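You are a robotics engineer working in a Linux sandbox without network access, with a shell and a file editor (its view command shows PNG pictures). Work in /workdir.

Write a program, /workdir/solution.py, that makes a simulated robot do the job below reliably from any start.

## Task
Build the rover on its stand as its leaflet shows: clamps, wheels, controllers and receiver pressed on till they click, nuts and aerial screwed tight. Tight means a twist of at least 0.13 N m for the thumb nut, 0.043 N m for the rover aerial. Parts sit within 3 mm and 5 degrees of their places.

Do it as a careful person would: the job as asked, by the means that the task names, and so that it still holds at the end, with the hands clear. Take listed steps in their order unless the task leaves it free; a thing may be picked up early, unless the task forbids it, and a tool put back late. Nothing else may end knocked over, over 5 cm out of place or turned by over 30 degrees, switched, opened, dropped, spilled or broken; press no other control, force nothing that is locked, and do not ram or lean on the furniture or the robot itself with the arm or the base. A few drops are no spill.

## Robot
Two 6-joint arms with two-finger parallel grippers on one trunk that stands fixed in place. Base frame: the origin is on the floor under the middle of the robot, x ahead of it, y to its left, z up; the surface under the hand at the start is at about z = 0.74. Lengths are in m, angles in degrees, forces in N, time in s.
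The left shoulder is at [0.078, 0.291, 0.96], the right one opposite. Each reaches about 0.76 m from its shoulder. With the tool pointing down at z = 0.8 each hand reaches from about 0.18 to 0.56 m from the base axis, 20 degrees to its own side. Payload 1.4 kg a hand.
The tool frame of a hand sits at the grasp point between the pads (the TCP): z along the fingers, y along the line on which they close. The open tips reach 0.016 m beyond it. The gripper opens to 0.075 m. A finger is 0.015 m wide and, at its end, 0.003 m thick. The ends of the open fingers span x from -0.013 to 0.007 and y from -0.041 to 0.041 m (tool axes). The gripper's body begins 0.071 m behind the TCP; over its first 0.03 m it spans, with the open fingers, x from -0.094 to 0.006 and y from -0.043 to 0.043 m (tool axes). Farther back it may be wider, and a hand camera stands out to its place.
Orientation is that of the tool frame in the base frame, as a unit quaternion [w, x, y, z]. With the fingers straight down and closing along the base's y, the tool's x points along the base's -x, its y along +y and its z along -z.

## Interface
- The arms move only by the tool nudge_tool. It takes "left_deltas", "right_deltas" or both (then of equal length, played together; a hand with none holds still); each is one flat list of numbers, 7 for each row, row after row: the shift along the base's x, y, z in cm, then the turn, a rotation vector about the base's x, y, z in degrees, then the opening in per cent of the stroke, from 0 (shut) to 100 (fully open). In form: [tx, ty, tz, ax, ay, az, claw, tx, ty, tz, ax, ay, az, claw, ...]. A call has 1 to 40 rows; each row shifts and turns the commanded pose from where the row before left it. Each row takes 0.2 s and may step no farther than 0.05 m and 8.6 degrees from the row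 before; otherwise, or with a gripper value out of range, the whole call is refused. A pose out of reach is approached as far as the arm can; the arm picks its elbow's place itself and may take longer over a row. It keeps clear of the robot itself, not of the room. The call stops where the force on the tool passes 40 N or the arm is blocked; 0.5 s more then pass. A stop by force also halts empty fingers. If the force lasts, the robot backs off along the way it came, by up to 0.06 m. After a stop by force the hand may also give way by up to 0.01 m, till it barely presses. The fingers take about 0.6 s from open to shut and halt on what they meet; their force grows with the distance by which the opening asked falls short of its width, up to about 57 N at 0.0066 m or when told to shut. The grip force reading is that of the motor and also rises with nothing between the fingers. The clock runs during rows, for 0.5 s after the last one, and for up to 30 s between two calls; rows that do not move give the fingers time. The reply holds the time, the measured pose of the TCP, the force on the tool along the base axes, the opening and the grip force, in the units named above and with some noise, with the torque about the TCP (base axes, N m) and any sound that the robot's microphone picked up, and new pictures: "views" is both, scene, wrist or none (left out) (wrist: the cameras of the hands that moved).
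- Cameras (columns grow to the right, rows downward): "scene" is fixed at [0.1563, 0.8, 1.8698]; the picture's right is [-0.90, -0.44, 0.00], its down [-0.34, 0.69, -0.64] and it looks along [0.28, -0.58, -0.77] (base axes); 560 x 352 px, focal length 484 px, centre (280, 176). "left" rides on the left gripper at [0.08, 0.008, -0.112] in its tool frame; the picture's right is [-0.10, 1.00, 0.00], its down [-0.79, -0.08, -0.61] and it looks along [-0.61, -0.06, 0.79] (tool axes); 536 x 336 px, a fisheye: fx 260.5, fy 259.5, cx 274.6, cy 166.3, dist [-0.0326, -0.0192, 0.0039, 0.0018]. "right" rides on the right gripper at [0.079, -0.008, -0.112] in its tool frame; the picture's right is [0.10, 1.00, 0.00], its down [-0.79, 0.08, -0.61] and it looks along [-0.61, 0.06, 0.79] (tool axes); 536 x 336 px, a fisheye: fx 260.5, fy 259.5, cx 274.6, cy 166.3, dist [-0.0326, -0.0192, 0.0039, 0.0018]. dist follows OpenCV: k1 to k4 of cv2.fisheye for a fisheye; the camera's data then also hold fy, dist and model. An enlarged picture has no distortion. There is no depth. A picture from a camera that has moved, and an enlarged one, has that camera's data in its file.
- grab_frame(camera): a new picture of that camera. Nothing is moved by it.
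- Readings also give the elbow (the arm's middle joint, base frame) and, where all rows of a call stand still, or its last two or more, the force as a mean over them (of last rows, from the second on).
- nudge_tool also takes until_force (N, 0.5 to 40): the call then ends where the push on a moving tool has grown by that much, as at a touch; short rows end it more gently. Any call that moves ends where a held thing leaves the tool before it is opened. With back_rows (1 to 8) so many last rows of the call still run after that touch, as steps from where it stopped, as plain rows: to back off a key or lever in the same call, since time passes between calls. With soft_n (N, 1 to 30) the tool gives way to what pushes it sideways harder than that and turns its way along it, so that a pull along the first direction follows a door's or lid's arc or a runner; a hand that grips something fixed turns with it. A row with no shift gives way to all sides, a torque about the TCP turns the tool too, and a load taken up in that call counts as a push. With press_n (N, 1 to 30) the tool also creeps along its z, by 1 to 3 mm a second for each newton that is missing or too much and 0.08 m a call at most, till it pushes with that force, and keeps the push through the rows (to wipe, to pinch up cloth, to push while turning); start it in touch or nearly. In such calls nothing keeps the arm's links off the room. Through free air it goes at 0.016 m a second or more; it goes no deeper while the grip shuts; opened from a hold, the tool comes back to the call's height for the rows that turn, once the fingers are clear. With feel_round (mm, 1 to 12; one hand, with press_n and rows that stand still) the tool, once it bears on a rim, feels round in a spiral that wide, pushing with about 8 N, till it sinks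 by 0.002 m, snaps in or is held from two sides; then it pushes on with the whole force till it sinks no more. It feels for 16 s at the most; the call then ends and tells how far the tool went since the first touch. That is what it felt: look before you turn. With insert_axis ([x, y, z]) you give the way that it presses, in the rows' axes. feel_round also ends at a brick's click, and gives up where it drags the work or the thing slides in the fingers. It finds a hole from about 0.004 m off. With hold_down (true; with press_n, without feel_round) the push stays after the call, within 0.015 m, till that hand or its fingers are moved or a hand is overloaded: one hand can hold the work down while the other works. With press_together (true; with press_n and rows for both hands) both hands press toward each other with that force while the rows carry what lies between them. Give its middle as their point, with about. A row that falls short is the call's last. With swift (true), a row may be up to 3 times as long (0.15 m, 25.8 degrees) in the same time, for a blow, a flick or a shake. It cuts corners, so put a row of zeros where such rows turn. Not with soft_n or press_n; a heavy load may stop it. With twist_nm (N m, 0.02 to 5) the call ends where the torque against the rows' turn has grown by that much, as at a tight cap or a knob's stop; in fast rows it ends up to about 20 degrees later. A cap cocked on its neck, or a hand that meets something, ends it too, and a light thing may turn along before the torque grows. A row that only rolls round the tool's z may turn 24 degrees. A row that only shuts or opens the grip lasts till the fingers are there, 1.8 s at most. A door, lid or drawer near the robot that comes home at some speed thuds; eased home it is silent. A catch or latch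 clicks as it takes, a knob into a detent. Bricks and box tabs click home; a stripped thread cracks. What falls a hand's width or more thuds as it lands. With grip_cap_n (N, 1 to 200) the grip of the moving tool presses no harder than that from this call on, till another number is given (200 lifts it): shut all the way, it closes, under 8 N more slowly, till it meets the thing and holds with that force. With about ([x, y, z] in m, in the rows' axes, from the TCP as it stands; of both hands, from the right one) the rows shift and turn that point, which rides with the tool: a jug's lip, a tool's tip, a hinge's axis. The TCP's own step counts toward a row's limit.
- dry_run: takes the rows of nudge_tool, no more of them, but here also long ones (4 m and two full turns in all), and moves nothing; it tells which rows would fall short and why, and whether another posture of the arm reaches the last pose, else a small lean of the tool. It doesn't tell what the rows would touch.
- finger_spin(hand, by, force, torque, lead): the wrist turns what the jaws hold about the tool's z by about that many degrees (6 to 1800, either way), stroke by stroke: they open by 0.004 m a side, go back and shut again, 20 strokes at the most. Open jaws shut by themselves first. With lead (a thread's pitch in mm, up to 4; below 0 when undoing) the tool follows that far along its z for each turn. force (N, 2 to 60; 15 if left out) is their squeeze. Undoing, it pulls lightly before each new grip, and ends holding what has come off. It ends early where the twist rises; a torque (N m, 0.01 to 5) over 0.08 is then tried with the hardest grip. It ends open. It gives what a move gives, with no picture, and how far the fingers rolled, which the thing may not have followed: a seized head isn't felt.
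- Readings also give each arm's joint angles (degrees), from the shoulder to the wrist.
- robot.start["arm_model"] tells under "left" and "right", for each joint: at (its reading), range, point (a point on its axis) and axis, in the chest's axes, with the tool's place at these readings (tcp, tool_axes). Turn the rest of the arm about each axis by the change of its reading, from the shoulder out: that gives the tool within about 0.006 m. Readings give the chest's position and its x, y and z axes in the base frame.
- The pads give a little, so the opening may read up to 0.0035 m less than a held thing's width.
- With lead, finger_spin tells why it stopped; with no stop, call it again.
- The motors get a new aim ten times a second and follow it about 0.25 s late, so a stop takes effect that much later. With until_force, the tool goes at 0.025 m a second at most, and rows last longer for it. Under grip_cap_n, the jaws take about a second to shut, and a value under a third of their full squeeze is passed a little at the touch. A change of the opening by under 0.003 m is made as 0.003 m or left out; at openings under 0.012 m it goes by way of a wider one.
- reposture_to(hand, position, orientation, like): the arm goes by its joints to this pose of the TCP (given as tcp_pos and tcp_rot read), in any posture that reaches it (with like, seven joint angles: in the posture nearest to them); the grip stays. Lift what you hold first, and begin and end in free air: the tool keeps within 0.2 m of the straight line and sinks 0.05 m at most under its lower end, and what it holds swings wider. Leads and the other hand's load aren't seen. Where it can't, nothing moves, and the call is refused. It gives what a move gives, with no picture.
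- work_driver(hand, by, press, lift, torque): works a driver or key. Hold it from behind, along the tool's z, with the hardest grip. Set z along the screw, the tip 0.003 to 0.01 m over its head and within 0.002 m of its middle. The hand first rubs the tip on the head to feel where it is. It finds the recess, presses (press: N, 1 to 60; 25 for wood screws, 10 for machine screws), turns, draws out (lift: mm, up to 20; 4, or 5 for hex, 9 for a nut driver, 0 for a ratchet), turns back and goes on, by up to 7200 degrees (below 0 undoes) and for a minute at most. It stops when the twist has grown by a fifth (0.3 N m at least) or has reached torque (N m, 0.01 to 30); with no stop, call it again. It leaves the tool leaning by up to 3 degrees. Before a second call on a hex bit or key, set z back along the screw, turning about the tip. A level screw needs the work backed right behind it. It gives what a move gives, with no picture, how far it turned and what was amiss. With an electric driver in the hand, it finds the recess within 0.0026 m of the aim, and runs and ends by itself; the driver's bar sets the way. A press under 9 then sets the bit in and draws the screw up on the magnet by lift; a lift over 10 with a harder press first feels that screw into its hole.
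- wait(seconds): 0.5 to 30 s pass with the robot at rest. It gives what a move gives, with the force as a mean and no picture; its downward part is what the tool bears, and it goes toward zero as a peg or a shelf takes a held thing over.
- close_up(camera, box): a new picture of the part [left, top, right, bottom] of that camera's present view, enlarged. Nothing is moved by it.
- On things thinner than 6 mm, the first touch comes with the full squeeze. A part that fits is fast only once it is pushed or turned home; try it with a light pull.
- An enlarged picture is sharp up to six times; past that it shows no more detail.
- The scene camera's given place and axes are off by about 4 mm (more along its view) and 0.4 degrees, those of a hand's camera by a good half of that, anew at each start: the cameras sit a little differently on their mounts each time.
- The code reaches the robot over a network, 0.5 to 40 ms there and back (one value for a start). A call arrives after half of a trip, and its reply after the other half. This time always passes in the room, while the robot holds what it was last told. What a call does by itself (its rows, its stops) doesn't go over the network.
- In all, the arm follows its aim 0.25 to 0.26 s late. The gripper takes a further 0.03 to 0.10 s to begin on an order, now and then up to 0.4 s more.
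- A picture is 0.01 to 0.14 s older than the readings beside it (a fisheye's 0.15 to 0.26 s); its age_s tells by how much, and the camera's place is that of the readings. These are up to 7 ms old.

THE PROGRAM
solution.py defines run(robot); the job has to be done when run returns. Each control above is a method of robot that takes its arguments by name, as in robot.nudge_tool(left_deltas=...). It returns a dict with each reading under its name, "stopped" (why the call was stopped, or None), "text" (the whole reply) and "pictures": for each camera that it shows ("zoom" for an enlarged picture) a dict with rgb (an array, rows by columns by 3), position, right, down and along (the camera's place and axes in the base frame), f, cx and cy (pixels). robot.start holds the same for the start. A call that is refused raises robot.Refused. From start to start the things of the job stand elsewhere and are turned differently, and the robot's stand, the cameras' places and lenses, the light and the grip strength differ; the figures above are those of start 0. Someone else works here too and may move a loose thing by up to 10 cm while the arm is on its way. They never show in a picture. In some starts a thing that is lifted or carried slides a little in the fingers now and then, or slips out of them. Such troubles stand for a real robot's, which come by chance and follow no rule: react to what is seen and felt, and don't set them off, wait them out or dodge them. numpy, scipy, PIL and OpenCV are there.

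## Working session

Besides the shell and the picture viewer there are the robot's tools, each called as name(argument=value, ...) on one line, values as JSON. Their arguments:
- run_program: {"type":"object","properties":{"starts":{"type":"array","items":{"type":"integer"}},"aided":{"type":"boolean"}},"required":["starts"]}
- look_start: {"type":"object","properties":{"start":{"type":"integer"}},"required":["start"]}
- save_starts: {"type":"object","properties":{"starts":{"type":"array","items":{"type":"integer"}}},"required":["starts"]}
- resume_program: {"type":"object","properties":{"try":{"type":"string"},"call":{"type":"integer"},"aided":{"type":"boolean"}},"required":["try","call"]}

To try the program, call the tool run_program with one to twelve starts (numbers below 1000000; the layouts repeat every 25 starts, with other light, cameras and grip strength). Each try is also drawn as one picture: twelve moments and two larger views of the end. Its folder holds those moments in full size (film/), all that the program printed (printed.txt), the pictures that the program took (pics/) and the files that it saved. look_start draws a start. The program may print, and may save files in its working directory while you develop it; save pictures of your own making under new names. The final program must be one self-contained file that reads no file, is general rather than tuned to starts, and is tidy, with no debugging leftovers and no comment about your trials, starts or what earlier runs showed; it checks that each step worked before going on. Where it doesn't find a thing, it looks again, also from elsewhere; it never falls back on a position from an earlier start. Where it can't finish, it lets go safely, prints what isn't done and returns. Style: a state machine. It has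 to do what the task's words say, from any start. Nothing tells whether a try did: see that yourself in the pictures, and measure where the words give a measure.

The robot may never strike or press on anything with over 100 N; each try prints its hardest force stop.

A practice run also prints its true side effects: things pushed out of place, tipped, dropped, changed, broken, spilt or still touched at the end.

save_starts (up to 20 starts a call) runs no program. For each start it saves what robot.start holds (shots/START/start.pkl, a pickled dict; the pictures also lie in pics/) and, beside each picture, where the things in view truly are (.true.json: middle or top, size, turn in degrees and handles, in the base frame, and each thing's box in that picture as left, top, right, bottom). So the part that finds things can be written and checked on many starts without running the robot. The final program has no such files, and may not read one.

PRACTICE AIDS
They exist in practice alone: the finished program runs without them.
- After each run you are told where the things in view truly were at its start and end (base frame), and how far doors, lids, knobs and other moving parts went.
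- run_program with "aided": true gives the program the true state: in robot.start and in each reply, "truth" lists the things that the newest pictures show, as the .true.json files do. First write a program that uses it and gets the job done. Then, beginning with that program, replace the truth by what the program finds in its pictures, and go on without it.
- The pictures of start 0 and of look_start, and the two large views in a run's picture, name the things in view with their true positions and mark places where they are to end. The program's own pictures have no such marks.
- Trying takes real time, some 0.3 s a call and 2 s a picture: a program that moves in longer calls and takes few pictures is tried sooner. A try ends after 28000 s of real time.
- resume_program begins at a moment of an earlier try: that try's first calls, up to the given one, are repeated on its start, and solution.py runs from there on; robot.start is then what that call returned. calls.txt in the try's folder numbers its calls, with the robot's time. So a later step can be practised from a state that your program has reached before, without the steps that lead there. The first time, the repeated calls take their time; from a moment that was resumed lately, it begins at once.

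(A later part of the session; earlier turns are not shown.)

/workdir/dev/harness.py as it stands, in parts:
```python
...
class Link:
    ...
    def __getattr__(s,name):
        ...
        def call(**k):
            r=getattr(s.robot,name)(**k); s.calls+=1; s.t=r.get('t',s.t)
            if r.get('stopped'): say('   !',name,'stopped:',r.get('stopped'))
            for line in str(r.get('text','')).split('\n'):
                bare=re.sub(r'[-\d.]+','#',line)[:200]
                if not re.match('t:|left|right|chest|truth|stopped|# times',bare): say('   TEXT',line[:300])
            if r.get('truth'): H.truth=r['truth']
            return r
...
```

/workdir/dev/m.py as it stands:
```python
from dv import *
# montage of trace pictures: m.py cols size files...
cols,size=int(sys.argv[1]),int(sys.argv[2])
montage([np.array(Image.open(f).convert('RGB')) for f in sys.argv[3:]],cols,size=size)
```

```bash
cd /workdir; grep -n "STATE choose" runs/019_start3/log.txt; awk '/STATE plan 6/{f=1} f' runs/019_start3/log.txt | cut -c1-190 | head -150
```

```text
56:[64 131s] STATE choose None None
111:[107 195s] STATE choose 0 motor
157:[149 252s] STATE choose 1 motor
198:[191 322s] STATE choose 4 clamp
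258:[257 399s] STATE choose 6 wheel
[191 322s] STATE plan 6 wheel
[191 322s]    ROUTE left 20.0  1.43 [592.74 252.57 771.05]
[191 322s] STATE inspect 6 wheel
[193 325s]   see wheel found 0.88 sure 0.84 surprise 11.0 moved [ 2.06  0.52 -1.   -4.75  0.81  5.05]
[193 325s] STATE plan 6 wheel
[193 325s]    ROUTE left 20.0  1.43 [587.98 253.39 776.11]
[193 325s] STATE take 6 wheel
[196 328s]   see wheel found 0.87 sure 0.8 surprise 1.3 moved [ 0.5   0.31  1.03  1.    0.57 -1.8 ]
[199 333s]    grip 19.2 for 20.0 [-0.07  0.1  -0.09 -0.12 -0.53 -1.47]
[202 336s]   see wheel found 0.68 sure 0.65 surprise 1.6 moved [ 0.44  0.92  0.37 -0.4  -0.01  0.05]
[202 336s] STATE fit 6 wheel
[204 338s]   see wheel found 0.75 sure 0.75 surprise 21.4 moved [ 0.38 -5.37 -0.04  5.11  0.49 -1.91]
[204 338s]   see chassis found 0.75 sure 0.0 surprise 11.5 moved [ 0.16 -0.16  0.01  1.79  1.95 -0.28]
[204 338s]    aim 24.11 [ 0.85 -0.   14.98] room 17.39 3.98
[206 340s]   see wheel found 0.86 sure 0.86 surprise 5.3 moved [-0.14  2.39  0.41  0.14 -0.06 -2.34]
[206 340s]   see chassis found 0.72 sure 0.0 surprise 6.3 moved [ 0.05 -0.09 -0.05  0.75  1.54  0.28]
[206 340s]    aim 18.29 [ 0.16 -0.   -5.45] room 26.44 4.02
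[211 345s]      advance 6.96 [ 0.18 -0.    1.03]
[212 346s]      advance 3.24 [-0.55  0.   -0.12]
[213 348s]      advance 2.79 [-0.26  0.   -1.26]
[214 348s]      pushed  -4.08 [ 0.32 -0.   -0.96]
[217 350s]   see wheel found 0.91 sure 0.91 surprise 0.4 moved [ 0.06 -0.26  0.15  0.15  0.33 -0.12]
[217 350s]   see chassis found 0.77 sure 0.0 surprise 8.8 moved [-0.04 -0.07 -0.3  -0.34 -1.83  0.55]
[217 350s]    aim -0.04 [ 0.95 -0.   -1.8 ] room 25.3 4.53
[218 352s]      press [-0.02 -5.    0.  ] [-0.42 -0.24 -0.16  0.23 -1.49  0.41] [-1.   5.2 -0.4]
[219 353s]      press [ -0.05 -10.     0.  ] [-0.71 -0.35 -0.36  0.32 -4.66  1.08] [-3.6 10.5 -1. ]
[220 354s]      press [ -0.06 -14.    -4.9 ] [-1.01 -0.22 -0.54 -0.29 -7.18 -0.62] [-3.5 14.   3.7]
[224 360s] STATE check 6 wheel
[225 360s]   see chassis found 0.67 sure 0.0 surprise 7.6 moved [ 0.12 -0.06 -0.3  -0.58 -1.56 -0.01]
[225 360s]   see wheel found 0.87 sure 0.86 surprise 6.1 moved [-0.08  0.25  0.95  0.1   3.51 -1.56]
[225 360s]    MISFIT wheel [ 1.06  0.81 -2.52] 0.53
[225 360s] STATE fasten 6 wheel
[227 364s]   see chassis found 0.73 sure 0.0 surprise 6.4 moved [ 0.25 -0.12 -0.14 -0.35 -1.1  -0.5 ]
[231 368s]      press [-0.02 -5.    0.  ] [-0.01  0.29  0.03 -0.34 -1.43  0.59] [-1.4  4.7  0. ]
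[232 369s]      press [ -0.05 -10.     0.  ] [-0.27  0.13 -0.37 -0.26 -4.24  1.44] [-0.7  8.1 -0.3]
[233 370s]      press [ -0.06 -14.     0.  ] [-0.47  0.24 -0.47 -1.06 -6.19  1.99] [-0.8 11.9 -0.1]
[234 372s]      press [ -0.08 -17.     0.  ] [-0.78 -0.05 -0.82 -0.39 -7.64  2.82] [ 4.1 13.7 -0.2]
[235 373s]      press [ -0.09 -20.     0.  ] [-0.89 -0.22 -0.9  -1.   -9.19  2.76] [ 1.9 17.1 -0.4]
[236 374s]    TEXT heard: snap
[236 374s]      press [  2.38 -23.01  -1.44] [ -0.68  -0.98  -1.18   0.37 -10.67   3.1 ] [-1.8 18.3  1.3]
[239 378s] STATE check 6 wheel
[240 378s]   see chassis found 0.62 sure 0.0 surprise 8.9 moved [ 0.18 -0.11 -0.34 -0.88 -1.31 -0.01]
[240 378s]   see wheel found 0.53 sure 0.51 surprise 6.8 moved [-2.03 -0.9  -2.94  1.69 -2.42 -0.59]
[240 378s]    MISFIT wheel [ 1.71 -2.41 -0.59] 3.57
[240 378s] STATE fasten 6 wheel
[242 381s]   see chassis found 0.73 sure 0.0 surprise 5.1 moved [ 0.19 -0.14 -0.16 -0.07 -0.42 -0.69]
[245 385s]      press [-0.02 -5.    0.  ] [-0.41 -0.17 -0.49  0.53 -3.52  1.34] [ 8.3  3.8 -2.5]
[246 386s]      press [ -0.05 -10.     0.  ] [-0.69 -0.28 -0.78  0.01 -6.05  1.9 ] [0.2 8.4 0.5]
[247 387s]      press [ -0.06 -14.     0.  ] [-0.9  -0.34 -0.94 -0.1  -7.89  2.27] [ 0.5 11.6  0. ]
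[248 388s]      press [ -0.08 -17.     0.  ] [-1.11 -0.41 -1.1   0.02 -9.23  2.8 ] [-0.1 14.4  0.8]
[249 389s]      press [ -0.09 -20.     0.  ] [ -0.94  -0.55  -1.37  -0.37 -11.     3.14] [-2.4 17.7  1.2]
[250 390s]      press [  2.38 -23.01  -1.44] [ -0.92  -0.95  -1.21   0.98 -11.5    3.1 ] [-7.7 18.7  0.1]
[251 392s]      press [  4.02 -26.02  -4.14] [ -1.05  -0.97  -1.24   0.85 -12.78   2.67] [ 0.9 21.6  2.8]
[252 393s]      press [  6.53 -29.03  -6.66] [ -0.94  -1.07  -1.18   0.95 -13.56   2.32] [-2.5 24.   5.2]
[253 394s]      press [  8.9  -32.04  -9.05] [ -0.81  -1.22  -1.21   0.97 -14.95   2.35] [ 3.9 26.1  5.5]
[256 399s] STATE check 6 wheel
[257 399s]   see chassis found 0.59 sure 0.0 surprise 5.1 moved [ 0.12 -0.13 -0.24 -0.14 -0.15  0.1 ]
[257 399s]   see wheel found 0.53 sure 0.5 surprise 7.5 moved [-1.78 -0.61 -3.46  1.87 -2.25 -0.51]
[257 399s]    MISFIT wheel [ 1.89 -2.24 -0.51] 3.88
[257 399s] STATE choose 6 wheel
[257 399s] STATE plan 7 wheel
[257 399s]    ROUTE right 20.0  1.14 [ 478.76 -220.41  767.5 ]
[257 399s] STATE inspect 7 wheel
[260 408s]   see rack found 0.59 sure 0.52 surprise 2.5 moved [-0.29  0.26 -0.18  0.8  -6.73 -0.78]
[260 408s]   see wheel found 0.72 sure 0.61 surprise 6.2 moved [-4.17  0.16 -4.93 -5.   -1.25 -0.86]
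[260 408s]   see clamp found 0.87 sure 0.8 surprise 2.7 moved [-0.28 -2.57 -0.29  0.69 -1.65  2.03]
[260 408s]   see clamp found 0.89 sure 0.82 surprise 9.7 moved [-0.28 -3.01 -0.93  0.2  -0.02 -0.06]
[260 408s]   see wheel found 0.89 sure 0.88 surprise 3.8 moved [-0.47 -0.26 -0.54 -0.92 -2.59  3.39]
[260 408s] STATE plan 7 wheel
[260 408s]    ROUTE right 20.0  1.14 [ 477.83 -223.    770.9 ]
[260 408s] STATE take 7 wheel
[263 412s]   see wheel found 0.85 sure 0.85 surprise 0.8 moved [-0.65  0.21 -0.55 -0.84 -0.08 -1.64]
[266 416s]    grip 19.2 for 20.0 [ 0.08  0.02  0.06 -1.57  0.79 -0.01]
[269 419s]   see wheel found 0.85 sure 0.79 surprise 6.2 moved [-0.59 -1.94 -0.25  0.45 -0.01  2.56]
[269 419s] STATE fit 7 wheel
[271 424s]   see wheel found 0.85 sure 0.8 surprise 3.0 moved [-0.14 -1.22  0.04  1.34 -0.48 -0.82]
[271 424s]   see chassis found 0.76 sure 0.0 surprise 24.9 moved [-0.07  0.36 -0.62  0.84 -0.55 -0.58]
[271 424s]    aim 21.84 [-0.93  0.   15.98] room 19.09 1.59
[273 426s]   see wheel found 0.87 sure 0.83 surprise 1.9 moved [-0.01  1.92  0.18 -1.28  0.17  0.56]
[273 426s]   see chassis found 0.72 sure 0.0 surprise 12.7 moved [-0.01  0.16 -0.38  0.75 -0.43 -0.15]
[273 426s]    aim 15.97 [-4.39  0.02 -2.35] room 25.31 0.85
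[277 430s]      advance 7.41 [ 0.68 -0.   -0.26]
[278 431s]      advance 1.58 [ 0.22 -0.   -0.24]
[279 432s]      advance 1.31 [ 0.38 -0.    0.14]
[280 433s]      pushed  -2.69 [ 1.36 -0.01  1.23]
[283 435s]   see wheel found 0.87 sure 0.82 surprise 0.1 moved [-0.1   0.06  0.18 -0.01  0.11 -0.02]
[283 435s]   see chassis found 0.65 sure 0.0 surprise 8.1 moved [ 0.02 -0.07  0.28 -0.39  1.83  0.68]
[283 435s]    aim 0.9 [ 2.05 -0.01 -0.26] room 25.78 1.23
[284 436s]      press [0.02 5.   0.  ] [ 0.23  0.11  0.36 -0.09  1.79 -0.02] [-12.1 -11.4  -0.8]
[285 438s]      press [ 0.05 10.    0.  ] [ 0.67 -0.25  0.5  -0.47  4.97  0.92] [ 0.3 -9.   0.7]
[286 439s]      press [ 1.79 13.99 -6.42] [ 1.15 -0.11  0.88 -1.27  6.95  0.2 ] [12.4 -5.6  5.7]
[290 445s] STATE check 7 wheel
[291 445s]   see chassis found 0.57 sure 0.0 surprise 11.9 moved [-0.04 -0.13  0.34  0.15  1.5   0.32]
[291 445s]   see wheel found 0.88 sure 0.86 surprise 5.1 moved [ 1.24 -4.29  0.26  1.53 -2.56 -1.41]
[291 445s]    MISFIT wheel [ 2.86 -0.71 -1.05] 0.98
[291 445s] STATE fasten 7 wheel
[293 450s]   see chassis found 0.81 sure 0.0 surprise 4.2 moved [-0.2  -0.07  0.08 -0.72 -0.33 -1.01]
[298 455s]      press [0.02 5.   0.  ] [ 0.2   0.32  0.13 -1.64  1.51 -1.05] [ 3.9 -3.6 -1.6]
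[299 456s]      press [ 0.05 10.    0.  ] [ 0.46  0.4   0.53 -4.42  3.62 -0.35] [-1.  -7.9 -1.5]
[300 458s]      press [ 0.06 14.    0.  ] [ 0.33 -0.27  1.06 -3.09  5.63  3.32] [  0.7 -11.9  -0.3]
[301 459s]      press [ 0.08 17.    0.  ] [ 0.48 -0.53  1.07 -1.76  6.92  4.39] [  2.1 -14.8  -0.6]
[302 460s]      press [ 0.09 20.    0.  ] [ 0.59  0.1   1.22 -4.96  9.01  2.08] [ 11.5 -17.5  -4.3]
[303 461s]    TEXT heard: snap
[303 461s]      press [ 0.11 23.    0.  ] [ 0.49  0.11  1.62 -4.95 10.11  2.69] [-14.5 -21.5   3.1]
[306 466s] STATE check 7 wheel
[307 466s]   see chassis found 0.72 sure 0.0 surprise 10.0 moved [-0.4   0.01  0.15 -0.06 -0.67  0.41]
[307 466s]   see wheel found 0.54 sure 0.53 surprise 8.6 moved [ 0.49  0.9   2.23  1.92  3.48 -0.55]
[307 466s]    MISFIT wheel [ 1.91  3.48 -0.53] 2.29
[307 466s] STATE fasten 7 wheel
[309 468s]   see chassis found 0.81 sure 0.0 surprise 2.5 moved [ 0.01 -0.18  0.06 -0.39 -0.34 -0.4 ]
[312 472s]      press [0.02 5.   0.  ] [ 0.4   0.03  0.34 -2.04  2.88 -1.99] [-0.5 -4.7  0.2]
[313 473s]      press [ 0.05 10.    0.  ] [ 0.57  0.09  0.71 -2.62  5.18  0.9 ] [-0.8 -9.1 -0.2]
[314 474s]      press [ 0.06 14.    0.  ] [ 0.59 -0.45  1.08 -1.87  6.98  2.67] [  0.6 -12.   -0.9]
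[315 475s]      press [ 0.08 17.    0.  ] [ 0.45 -0.36  1.38 -2.96  8.48  3.68] [-11.  -15.5   3.3]
[316 476s]      press [ 0.09 20.    0.  ] [ 0.72 -0.3   1.34 -2.74  9.38  4.66] [ -1.7 -16.5   1.1]
[317 478s]      press [ 0.11 23.    0.  ] [ 0.65 -0.8   1.43 -2.33 11.16  2.64] [ -0.2 -19.8  -0.4]
[318 479s]      press [ 0.12 26.    0.  ] [ 0.65 -0.33  1.59 -3.81 12.26  2.74] [-10.1 -24.8   3.8]
[319 480s]    ! nudge_tool stopped: stopped in row 3 (right hand): the arm was blocked (hand on something outside); the commanded pose is now the measured one
[319 480s]    TEXT stops so far: 1
[319 480s]      press [ 0.13 29.    0.  ] [-1.27 -0.38 -0.43  0.25  5.04 -5.21] [-0.1 -3.9  0.5]
[320 482s]    TEXT stops so far: 1
[321 483s]    TEXT stops so far: 1
[322 485s]    TEXT stops so far: 1
[322 485s] STATE check 7 wheel
[323 485s]   see chassis found 0.73 sure 0.0 surprise 9.4 moved [-0.3  -0.01  0.23 -0.18 -0.94  0.3 ]
[323 485s]   see wheel found 0.52 sure 0.51 surprise 4.5 moved [ 0.95  0.49  1.04  0.69  2.93 -0.65]
[323 485s]    MISFIT wheel [ 0.69  2.93 -0.63] 1.41
[323 485s] STATE fasten 7 wheel
[324 488s]    TEXT stops so far: 1
[325 488s]   see chassis found 0.76 sure 0.0 surprise 16.2 moved [-0.5  -0.17  0.09 -0.54  0.34  0.02]
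[326 490s]    TEXT stops so far: 1
[327 491s]    TEXT stops so far: 1
[328 492s]    TEXT stops so far: 1
[329 493s]    TEXT stops so far: 1
[330 494s]    TEXT stops so far: 1
[331 495s]    TEXT stops so far: 1
[331 495s]      press [0.02 5.   0.  ] [ 2.1   0.16  1.2  -4.36  3.38  2.87] [-8.4 -6.8  1.2]
[332 496s]    TEXT stops so far: 1
[332 496s]      press [ 0.05 10.    0.  ] [ 2.28 -0.1   1.38 -2.71  5.67  6.23] [ -1.5 -10.6   0.1]
[333 497s]    TEXT stops so far: 1
[333 497s]      press [ 0.06 14.    0.  ] [ 2.34 -0.76  1.53 -1.19  7.45  8.51] [-12.  -14.6   2.4]
[334 499s]    TEXT stops so far: 1
[335 500s]    TEXT stops so far: 1
[336 502s]    TEXT stops so far: 1
[336 502s] STATE check 7 wheel
[337 502s]   see chassis found 0.68 sure 0.0 surprise 3.8 moved [-0.2   0.03  0.11 -0.28 -0.75  0.24]
[337 502s]   see wheel found 0.52 sure 0.51 surprise 7.3 moved [ 0.71  0.19  1.5   1.46  3.6  -0.62]
[337 502s]    MISFIT wheel [ 1.45  3.6  -0.61] 1.66
[337 502s] STATE finish 7 wheel
[338 503s]    TEXT stops so far: 1
```

```bash
cd /workdir; sed -i "s/'t:|left|right|chest|truth|stopped|# times'/'t:|left|right|chest|truth|stopped|stops so|# times'/" dev/harness.py; awk '/STATE plan 8/{f=1} f' runs/019_start5/log.txt | grep -v "stops so\|press \[" | cut -c1-170 | head -80; echo; awk '/STATE plan 6/{f=1} f' runs/019_start6/log.txt | grep -v "stops so\|press \[" | cut -c1-170 | head -120
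```

```text
[212 313s] STATE plan 8 wheel
[212 313s]    ROUTE right 20.0  0.64 [485.84  94.82 773.16]
[212 313s] STATE inspect 8 wheel
[214 318s]   see clamp found 1.0 sure 0.89 surprise 8.5 moved [ 0.27 -0.64 -0.44  2.84  0.89 -1.77]
[214 318s]   see clamp found 0.76 sure 0.68 surprise 7.7 moved [ 0.7  -2.47 -0.01  1.24  0.09 -0.75]
[214 318s]   see nut found 0.93 sure 0.86 surprise 2.6 moved [ 0.17  0.52 -2.31  0.36  0.5  -0.6 ]
[214 318s]   see wheel found 0.82 sure 0.73 surprise 6.7 moved [-2.12 -0.58  0.58  2.33  0.74 -5.35]
[214 318s] STATE plan 8 wheel
[214 318s]    ROUTE right 20.0  0.67 [488.17  95.56 767.81]
[214 318s] STATE take 8 wheel
[217 322s]   see wheel found 0.81 sure 0.75 surprise 0.9 moved [-0.98  0.13 -0.84 -0.94 -0.38  1.22]
[220 326s]    grip 19.2 for 20.0 [-0.3   0.16 -0.13 -0.48 -0.08  1.18]
[223 329s]   see wheel found 0.74 sure 0.73 surprise 5.6 moved [ 0.04 -4.94  0.33  2.53  0.2   1.85]
[223 329s] STATE fit 8 wheel
[225 333s]   see wheel found 0.78 sure 0.78 surprise 2.2 moved [ 0.03 -3.19  0.26  1.76  0.32  1.09]
[225 333s]   see chassis found 0.67 sure 0.0 surprise 4.1 moved [ 0.07 -0.04  0.14 -0.63  1.48 -0.5 ]
[225 333s]    aim 22.37 [-0.01  0.   20.24] room 50.03 2.34
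[227 335s]   see wheel found 0.78 sure 0.78 surprise 3.1 moved [ 0.01  0.67  0.37 -1.28  0.05  1.15]
[227 335s]   see chassis found 0.61 sure 0.0 surprise 0.8 moved [ 0.05 -0.03  0.07 -0.05  0.08 -0.33]
[227 335s]    aim 18.43 [-2.93  0.    1.04] room 50.13 1.31
[232 340s]      advance 9.03 [-1.02  0.    0.31]
[233 341s]      advance 7.66 [-0.7   0.    0.02]
[234 342s]      pushed  -1.4 [ 1.44 -0.   -0.45]
[237 344s]   see wheel found 0.77 sure 0.76 surprise 0.5 moved [ 0.08  0.06  0.17 -0.3  -0.17  0.18]
[237 344s]   see chassis found 0.58 sure 0.0 surprise 6.4 moved [ 0.02 -0.05  0.12 -0.03 -1.6  -0.01]
[237 344s]    aim 0.53 [ 1.27 -0.   -0.53] room 50.23 1.48
[244 354s] STATE check 8 wheel
[245 354s]   see chassis found 0.62 sure 0.0 surprise 4.6 moved [-0.13  0.01  0.21 -0.54  0.48  0.66]
[245 354s]   see wheel found 0.8 sure 0.8 surprise 2.2 moved [ 0.24  1.15  1.29  0.05  1.46 -1.56]
[245 354s]    MISFIT wheel [ 1.85 -1.35 -1.86] 1.37
[245 354s] STATE fasten 8 wheel
[248 364s]   see chassis found 0.73 sure 0.0 surprise 9.1 moved [-0.03 -0.   -0.02 -2.4   1.49  0.53]
[255 373s]    TEXT heard: snap
[258 378s] STATE check 8 wheel
[259 378s]   see chassis found 0.65 sure 0.0 surprise 13.5 moved [-0.2   0.2   0.14 -0.47  2.42  0.37]
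[259 378s]   see wheel found 0.62 sure 0.6 surprise 9.6 moved [-0.1  -0.19  1.18 -0.89 -4.47 -0.12]
[259 378s]    MISFIT wheel [-0.89 -4.47 -0.14] 1.18
[259 378s] STATE fasten 8 wheel
[261 381s]   see chassis found 0.74 sure 0.0 surprise 2.6 moved [-0.05 -0.    0.02 -0.23  0.95 -0.48]
[277 401s] STATE check 8 wheel
[278 401s]   see chassis found 0.67 sure 0.0 surprise 6.5 moved [-0.15  0.11  0.14  0.06  1.71  0.23]
[278 401s]   see wheel found 0.66 sure 0.64 surprise 11.1 moved [-0.72  0.13 -1.24 -0.7  -4.83 -0.18]
[278 401s]    MISFIT wheel [-0.7  -4.83 -0.19] 1.43
[278 401s] STATE fasten 8 wheel
[280 404s]   see chassis found 0.78 sure 0.0 surprise 0.8 moved [ 0.03 -0.   -0.04 -0.43  0.2  -0.29]
[294 422s] STATE check 8 wheel
[295 422s]   see chassis found 0.67 sure 0.0 surprise 3.1 moved [-0.12  0.11  0.09  0.03  0.9   0.4 ]
[295 422s]   see wheel found 0.6 sure 0.59 surprise 10.0 moved [ 0.08 -0.29  0.95 -1.01 -4.6  -0.18]
[295 422s]    MISFIT wheel [-1.01 -4.6  -0.19] 0.96
[295 422s] STATE finish 8 wheel

[283 411s] STATE plan 6 wheel
[283 411s]    ROUTE right 20.0  0.84 [483.75 106.56 767.09]
[283 411s] STATE inspect 6 wheel
[285 416s]   see wheel found 0.76 sure 0.57 surprise 1.8 moved [ 0.45 -0.14  0.8   6.26 -8.05 -0.75]
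[285 416s]   see wheel found 0.81 sure 0.74 surprise 3.6 moved [-0.83 -0.12  0.23 -1.72 -0.82  3.75]
[285 416s] STATE plan 6 wheel
[285 416s]    ROUTE right 20.0  0.84 [482.03 105.74 770.83]
[285 416s] STATE take 6 wheel
[288 418s]   see wheel found 0.85 sure 0.76 surprise 0.4 moved [-0.62 -0.28 -0.42 -0.26 -0.01 -1.15]
[291 423s]    grip 19.0 for 20.0 [-0.05  0.04 -0.27  1.19 -0.75 -0.1 ]
[294 426s]   see wheel found 0.81 sure 0.81 surprise 14.7 moved [ 0.6  -6.04 -0.28  3.4  -0.1   3.39]
[294 426s] STATE fit 6 wheel
[296 429s]   see wheel found 0.88 sure 0.87 surprise 1.1 moved [ 0.11  1.58 -0.43 -0.41  0.22 -0.64]
[296 429s]   see chassis found 0.76 sure 0.0 surprise 29.7 moved [ 0.11 -0.18 -0.29  0.54  3.39  0.13]
[296 429s]    aim 21.31 [-2.92  0.   15.85] room 24.51 2.13
[298 431s]   see wheel found 0.83 sure 0.82 surprise 1.5 moved [ 0.01 -2.91  0.38  0.78 -0.09  1.31]
[298 431s]   see chassis found 0.64 sure 0.0 surprise 5.2 moved [ 0.11 -0.05 -0.24  0.42 -0.2   0.52]
[298 431s]    aim 20.54 [ 2.06 -0.    4.67] room 14.11 1.24
[301 434s]      advance 8.08 [-0.49  0.   -1.53]
[302 436s]      advance 6.8 [-0.05  0.   -1.65]
[303 437s]      pushed  5.13 [ 0.29 -0.   -2.42]
[306 438s]   see wheel found 0.81 sure 0.81 surprise 0.5 moved [-0.19  1.74 -0.03 -0.6  -0.17 -0.37]
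[306 438s]   see chassis found 0.6 sure 0.0 surprise 17.3 moved [-0.06 -0.04 -0.42  0.85 -2.79  0.44]
[306 438s]    aim 8.41 [-1.66  0.   -3.87] room 21.2 1.11
[311 443s]      advance 8.48 [-0.21  0.    0.1 ]
[312 445s]      advance 4.93 [ 0.98 -0.    0.73]
[313 446s]      advance 1.74 [ 0.75 -0.    0.94]
[314 447s]      pushed  0.29 [ 0.89 -0.    0.06]
[317 449s]   see wheel found 0.84 sure 0.84 surprise 5.0 moved [-0.76  1.05 -0.73 -1.05 -0.25 -1.49]
[317 449s]   see chassis found 0.53 sure 0.0 surprise 8.9 moved [-0.06 -0.03 -0.21  1.   -2.19  0.68]
[317 449s]    aim -0.22 [-0.37  0.   -2.08] room 24.95 1.99
[324 458s] STATE check 6 wheel
[325 458s]   see chassis found 0.4 sure 0.0 surprise 2.6 moved [ 0.05  0.03 -0.05 -0.98 -0.04  0.01]
[325 458s]   see wheel found 0.56 sure 0.32 surprise 12.0 moved [-3.57 -0.04 -0.08 -2.85 -3.54 -0.94]
[325 458s]   see wheel found 0.34 sure 0.23 surprise 13.8 moved [  0.19   1.98   1.05   0.61  -0.22 -18.27]
[328 469s]   see chassis found 0.71 sure 0.0 surprise 5.1 moved [ 0.08 -0.15 -0.11  0.94  1.04 -0.27]
[328 469s]   see wheel found 0.19 sure 0.06 surprise 1.9 moved [-1.47  0.34 -0.84  1.48 -0.87  0.55]
[328 469s]   see wheel found 0.22 sure 0.07 surprise 4.8 moved [ -1.93   0.63 -10.42  -2.01  -8.17  -0.77]
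[330 472s]   see chassis found 0.6 sure 0.0 surprise 3.8 moved [ 0.16  0.02 -0.16  0.22 -0.5   0.2 ]
[330 472s]   see wheel found 0.17 sure 0.06 surprise 22.9 moved [ 0.94  0.04 -4.18 -5.11 -3.75  0.96]
[330 472s]   see wheel found 0.18 sure 0.06 surprise 5.9 moved [-9.91  1.02 -7.36 -3.5  -6.82 -5.41]
[333 484s]   see chassis found 0.64 sure 0.0 surprise 36.1 moved [ 0.19 -0.25 -0.54 -0.68  0.49  2.04]
[333 484s]   see wheel found 0.17 sure 0.05 surprise 11.3 moved [-3.27  0.1  -2.82 -1.58 -3.67 -2.27]
[333 484s]   see wheel found 0.43 sure 0.17 surprise 16.4 moved [-17.13   1.54  -0.16  -8.03 -13.27   7.39]
[336 495s]   see chassis found 0.53 sure 0.0 surprise 8.0 moved [ 0.1  -0.12 -0.18 -0.09  1.44  0.74]
[336 495s]   see wheel found 0.28 sure 0.05 surprise 7.6 moved [-0.42  0.15 -3.23 -1.02  1.44  4.67]
[336 495s]   see wheel found 0.38 sure 0.11 surprise 11.9 moved [  0.38   2.36  -6.13  -1.33  -7.95 -14.69]
[336 495s] STATE search 6 wheel
[338 498s]   see round found 0.0 sure 0.0 surprise 0.0 moved [0. 0. 0. 0. 0. 0.]
[351 507s]   see round found 0.0 sure 0.0 surprise 0.0 moved [0. 0. 0. 0. 0. 0.]
[353 510s]   see round found 0.0 sure 0.0 surprise 0.0 moved [0. 0. 0. 0. 0. 0.]
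[355 513s]   see round found 0.0 sure 0.0 surprise 0.0 moved [0. 0. 0. 0. 0. 0.]
[357 516s]   see round found 0.0 sure 0.0 surprise 0.0 moved [0. 0. 0. 0. 0. 0.]
[359 518s]   see round found 0.0 sure 0.0 surprise 0.0 moved [0. 0. 0. 0. 0. 0.]
[361 521s]   see round found 0.0 sure 0.0 surprise 0.0 moved [0. 0. 0. 0. 0. 0.]
[363 523s]   see round found 0.0 sure 0.0 surprise 0.0 moved [0. 0. 0. 0. 0. 0.]
[365 527s]   see round found 0.0 sure 0.0 surprise 0.0 moved [0. 0. 0. 0. 0. 0.]
[367 529s]   see round found 0.0 sure 0.0 surprise 0.0 moved [0. 0. 0. 0. 0. 0.]
[369 534s]   see round found 0.0 sure 0.0 surprise 0.0 moved [0. 0. 0. 0. 0. 0.]
[372 543s]   see round found 0.0 sure 0.0 surprise 0.0 moved [0. 0. 0. 0. 0. 0.]
[375 551s]   see round found 0.0 sure 0.0 surprise 0.0 moved [0. 0. 0. 0. 0. 0.]
[378 557s]   see round found 0.0 sure 0.0 surprise 0.0 moved [0. 0. 0. 0. 0. 0.]
[380 560s]   see round found 0.0 sure 0.0 surprise 0.0 moved [0. 0. 0. 0. 0. 0.]
[380 560s]    found wheel [600.25 -68.5  767.31] 0.36
[380 560s] STATE plan 6 wheel
[380 560s] STATE finish 6 wheel
```

```bash
cd /workdir; ls runs/019_start6/tr | awk -F_ '$1>="0294" && $1<"0337"' | grep jpg | tr '\n' ' '; awk '/\[317 /{f=1} f' runs/019_start6/log.txt | cut -c1-170 | head -12; cd runs/019_start6/tr; python /workdir/dev/m.py 4 480 0294_wheel.jpg 0296_wheel.jpg 0298_wheel.jpg 0306_wheel.jpg 0317_wheel.jpg 0325_wheel.jpg 0328_wheel.jpg 0330_wheel.jpg
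```

```text
0294_wheel.jpg 0296_chassis.jpg 0296_wheel.jpg 0298_chassis.jpg 0298_wheel.jpg 0306_chassis.jpg 0306_wheel.jpg 0317_chassis.jpg 0317_wheel.jpg 0325_chassis.jpg 0325_wheel.jpg 0325x_wheel.jpg 0328_chassis.jpg 0328_wheel.jpg 0328x_wheel.jpg 0330_chassis.jpg 0330_wheel.jpg 0330x_wheel.jpg 0333_chassis.jpg 0333_wheel.jpg 0333x_wheel.jpg 0336_chassis.jpg 0336_wheel.jpg 0336x_wheel.jpg [317 449s]   see wheel found 0.84 sure 0.84 surprise 5.0 moved [-0.76  1.05 -0.73 -1.05 -0.25 -1.49]
[317 449s]   see chassis found 0.53 sure 0.0 surprise 8.9 moved [-0.06 -0.03 -0.21  1.   -2.19  0.68]
[317 449s]    aim -0.22 [-0.37  0.   -2.08] room 24.95 1.99
[318 450s]      press [-0.01 -5.    0.  ] [-0.11 -0.13 -0.43 -0.36 -1.68 -0.29] [-7.1  1.2 -0.8]
[319 451s]      press [ -0.01 -10.     0.  ] [-0.43 -0.15 -0.62 -0.5  -4.97 -0.67] [-2.6  8.5 -0.8]
[320 453s]      press [  0.69 -14.     1.21] [-0.85 -0.29 -0.82  0.27 -6.95  0.72] [10.5 17.1 -1.5]
[324 458s] STATE check 6 wheel
[325 458s]   see chassis found 0.4 sure 0.0 surprise 2.6 moved [ 0.05  0.03 -0.05 -0.98 -0.04  0.01]
[325 458s]   see wheel found 0.56 sure 0.32 surprise 12.0 moved [-3.57 -0.04 -0.08 -2.85 -3.54 -0.94]
[325 458s]   see wheel found 0.34 sure 0.23 surprise 13.8 moved [  0.19   1.98   1.05   0.61  -0.22 -18.27]
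[328 469s]   see chassis found 0.71 sure 0.0 surprise 5.1 moved [ 0.08 -0.15 -0.11  0.94  1.04 -0.27]
[328 469s]   see wheel found 0.19 sure 0.06 surprise 1.9 moved [-1.47  0.34 -0.84  1.48 -0.87  0.55]
```

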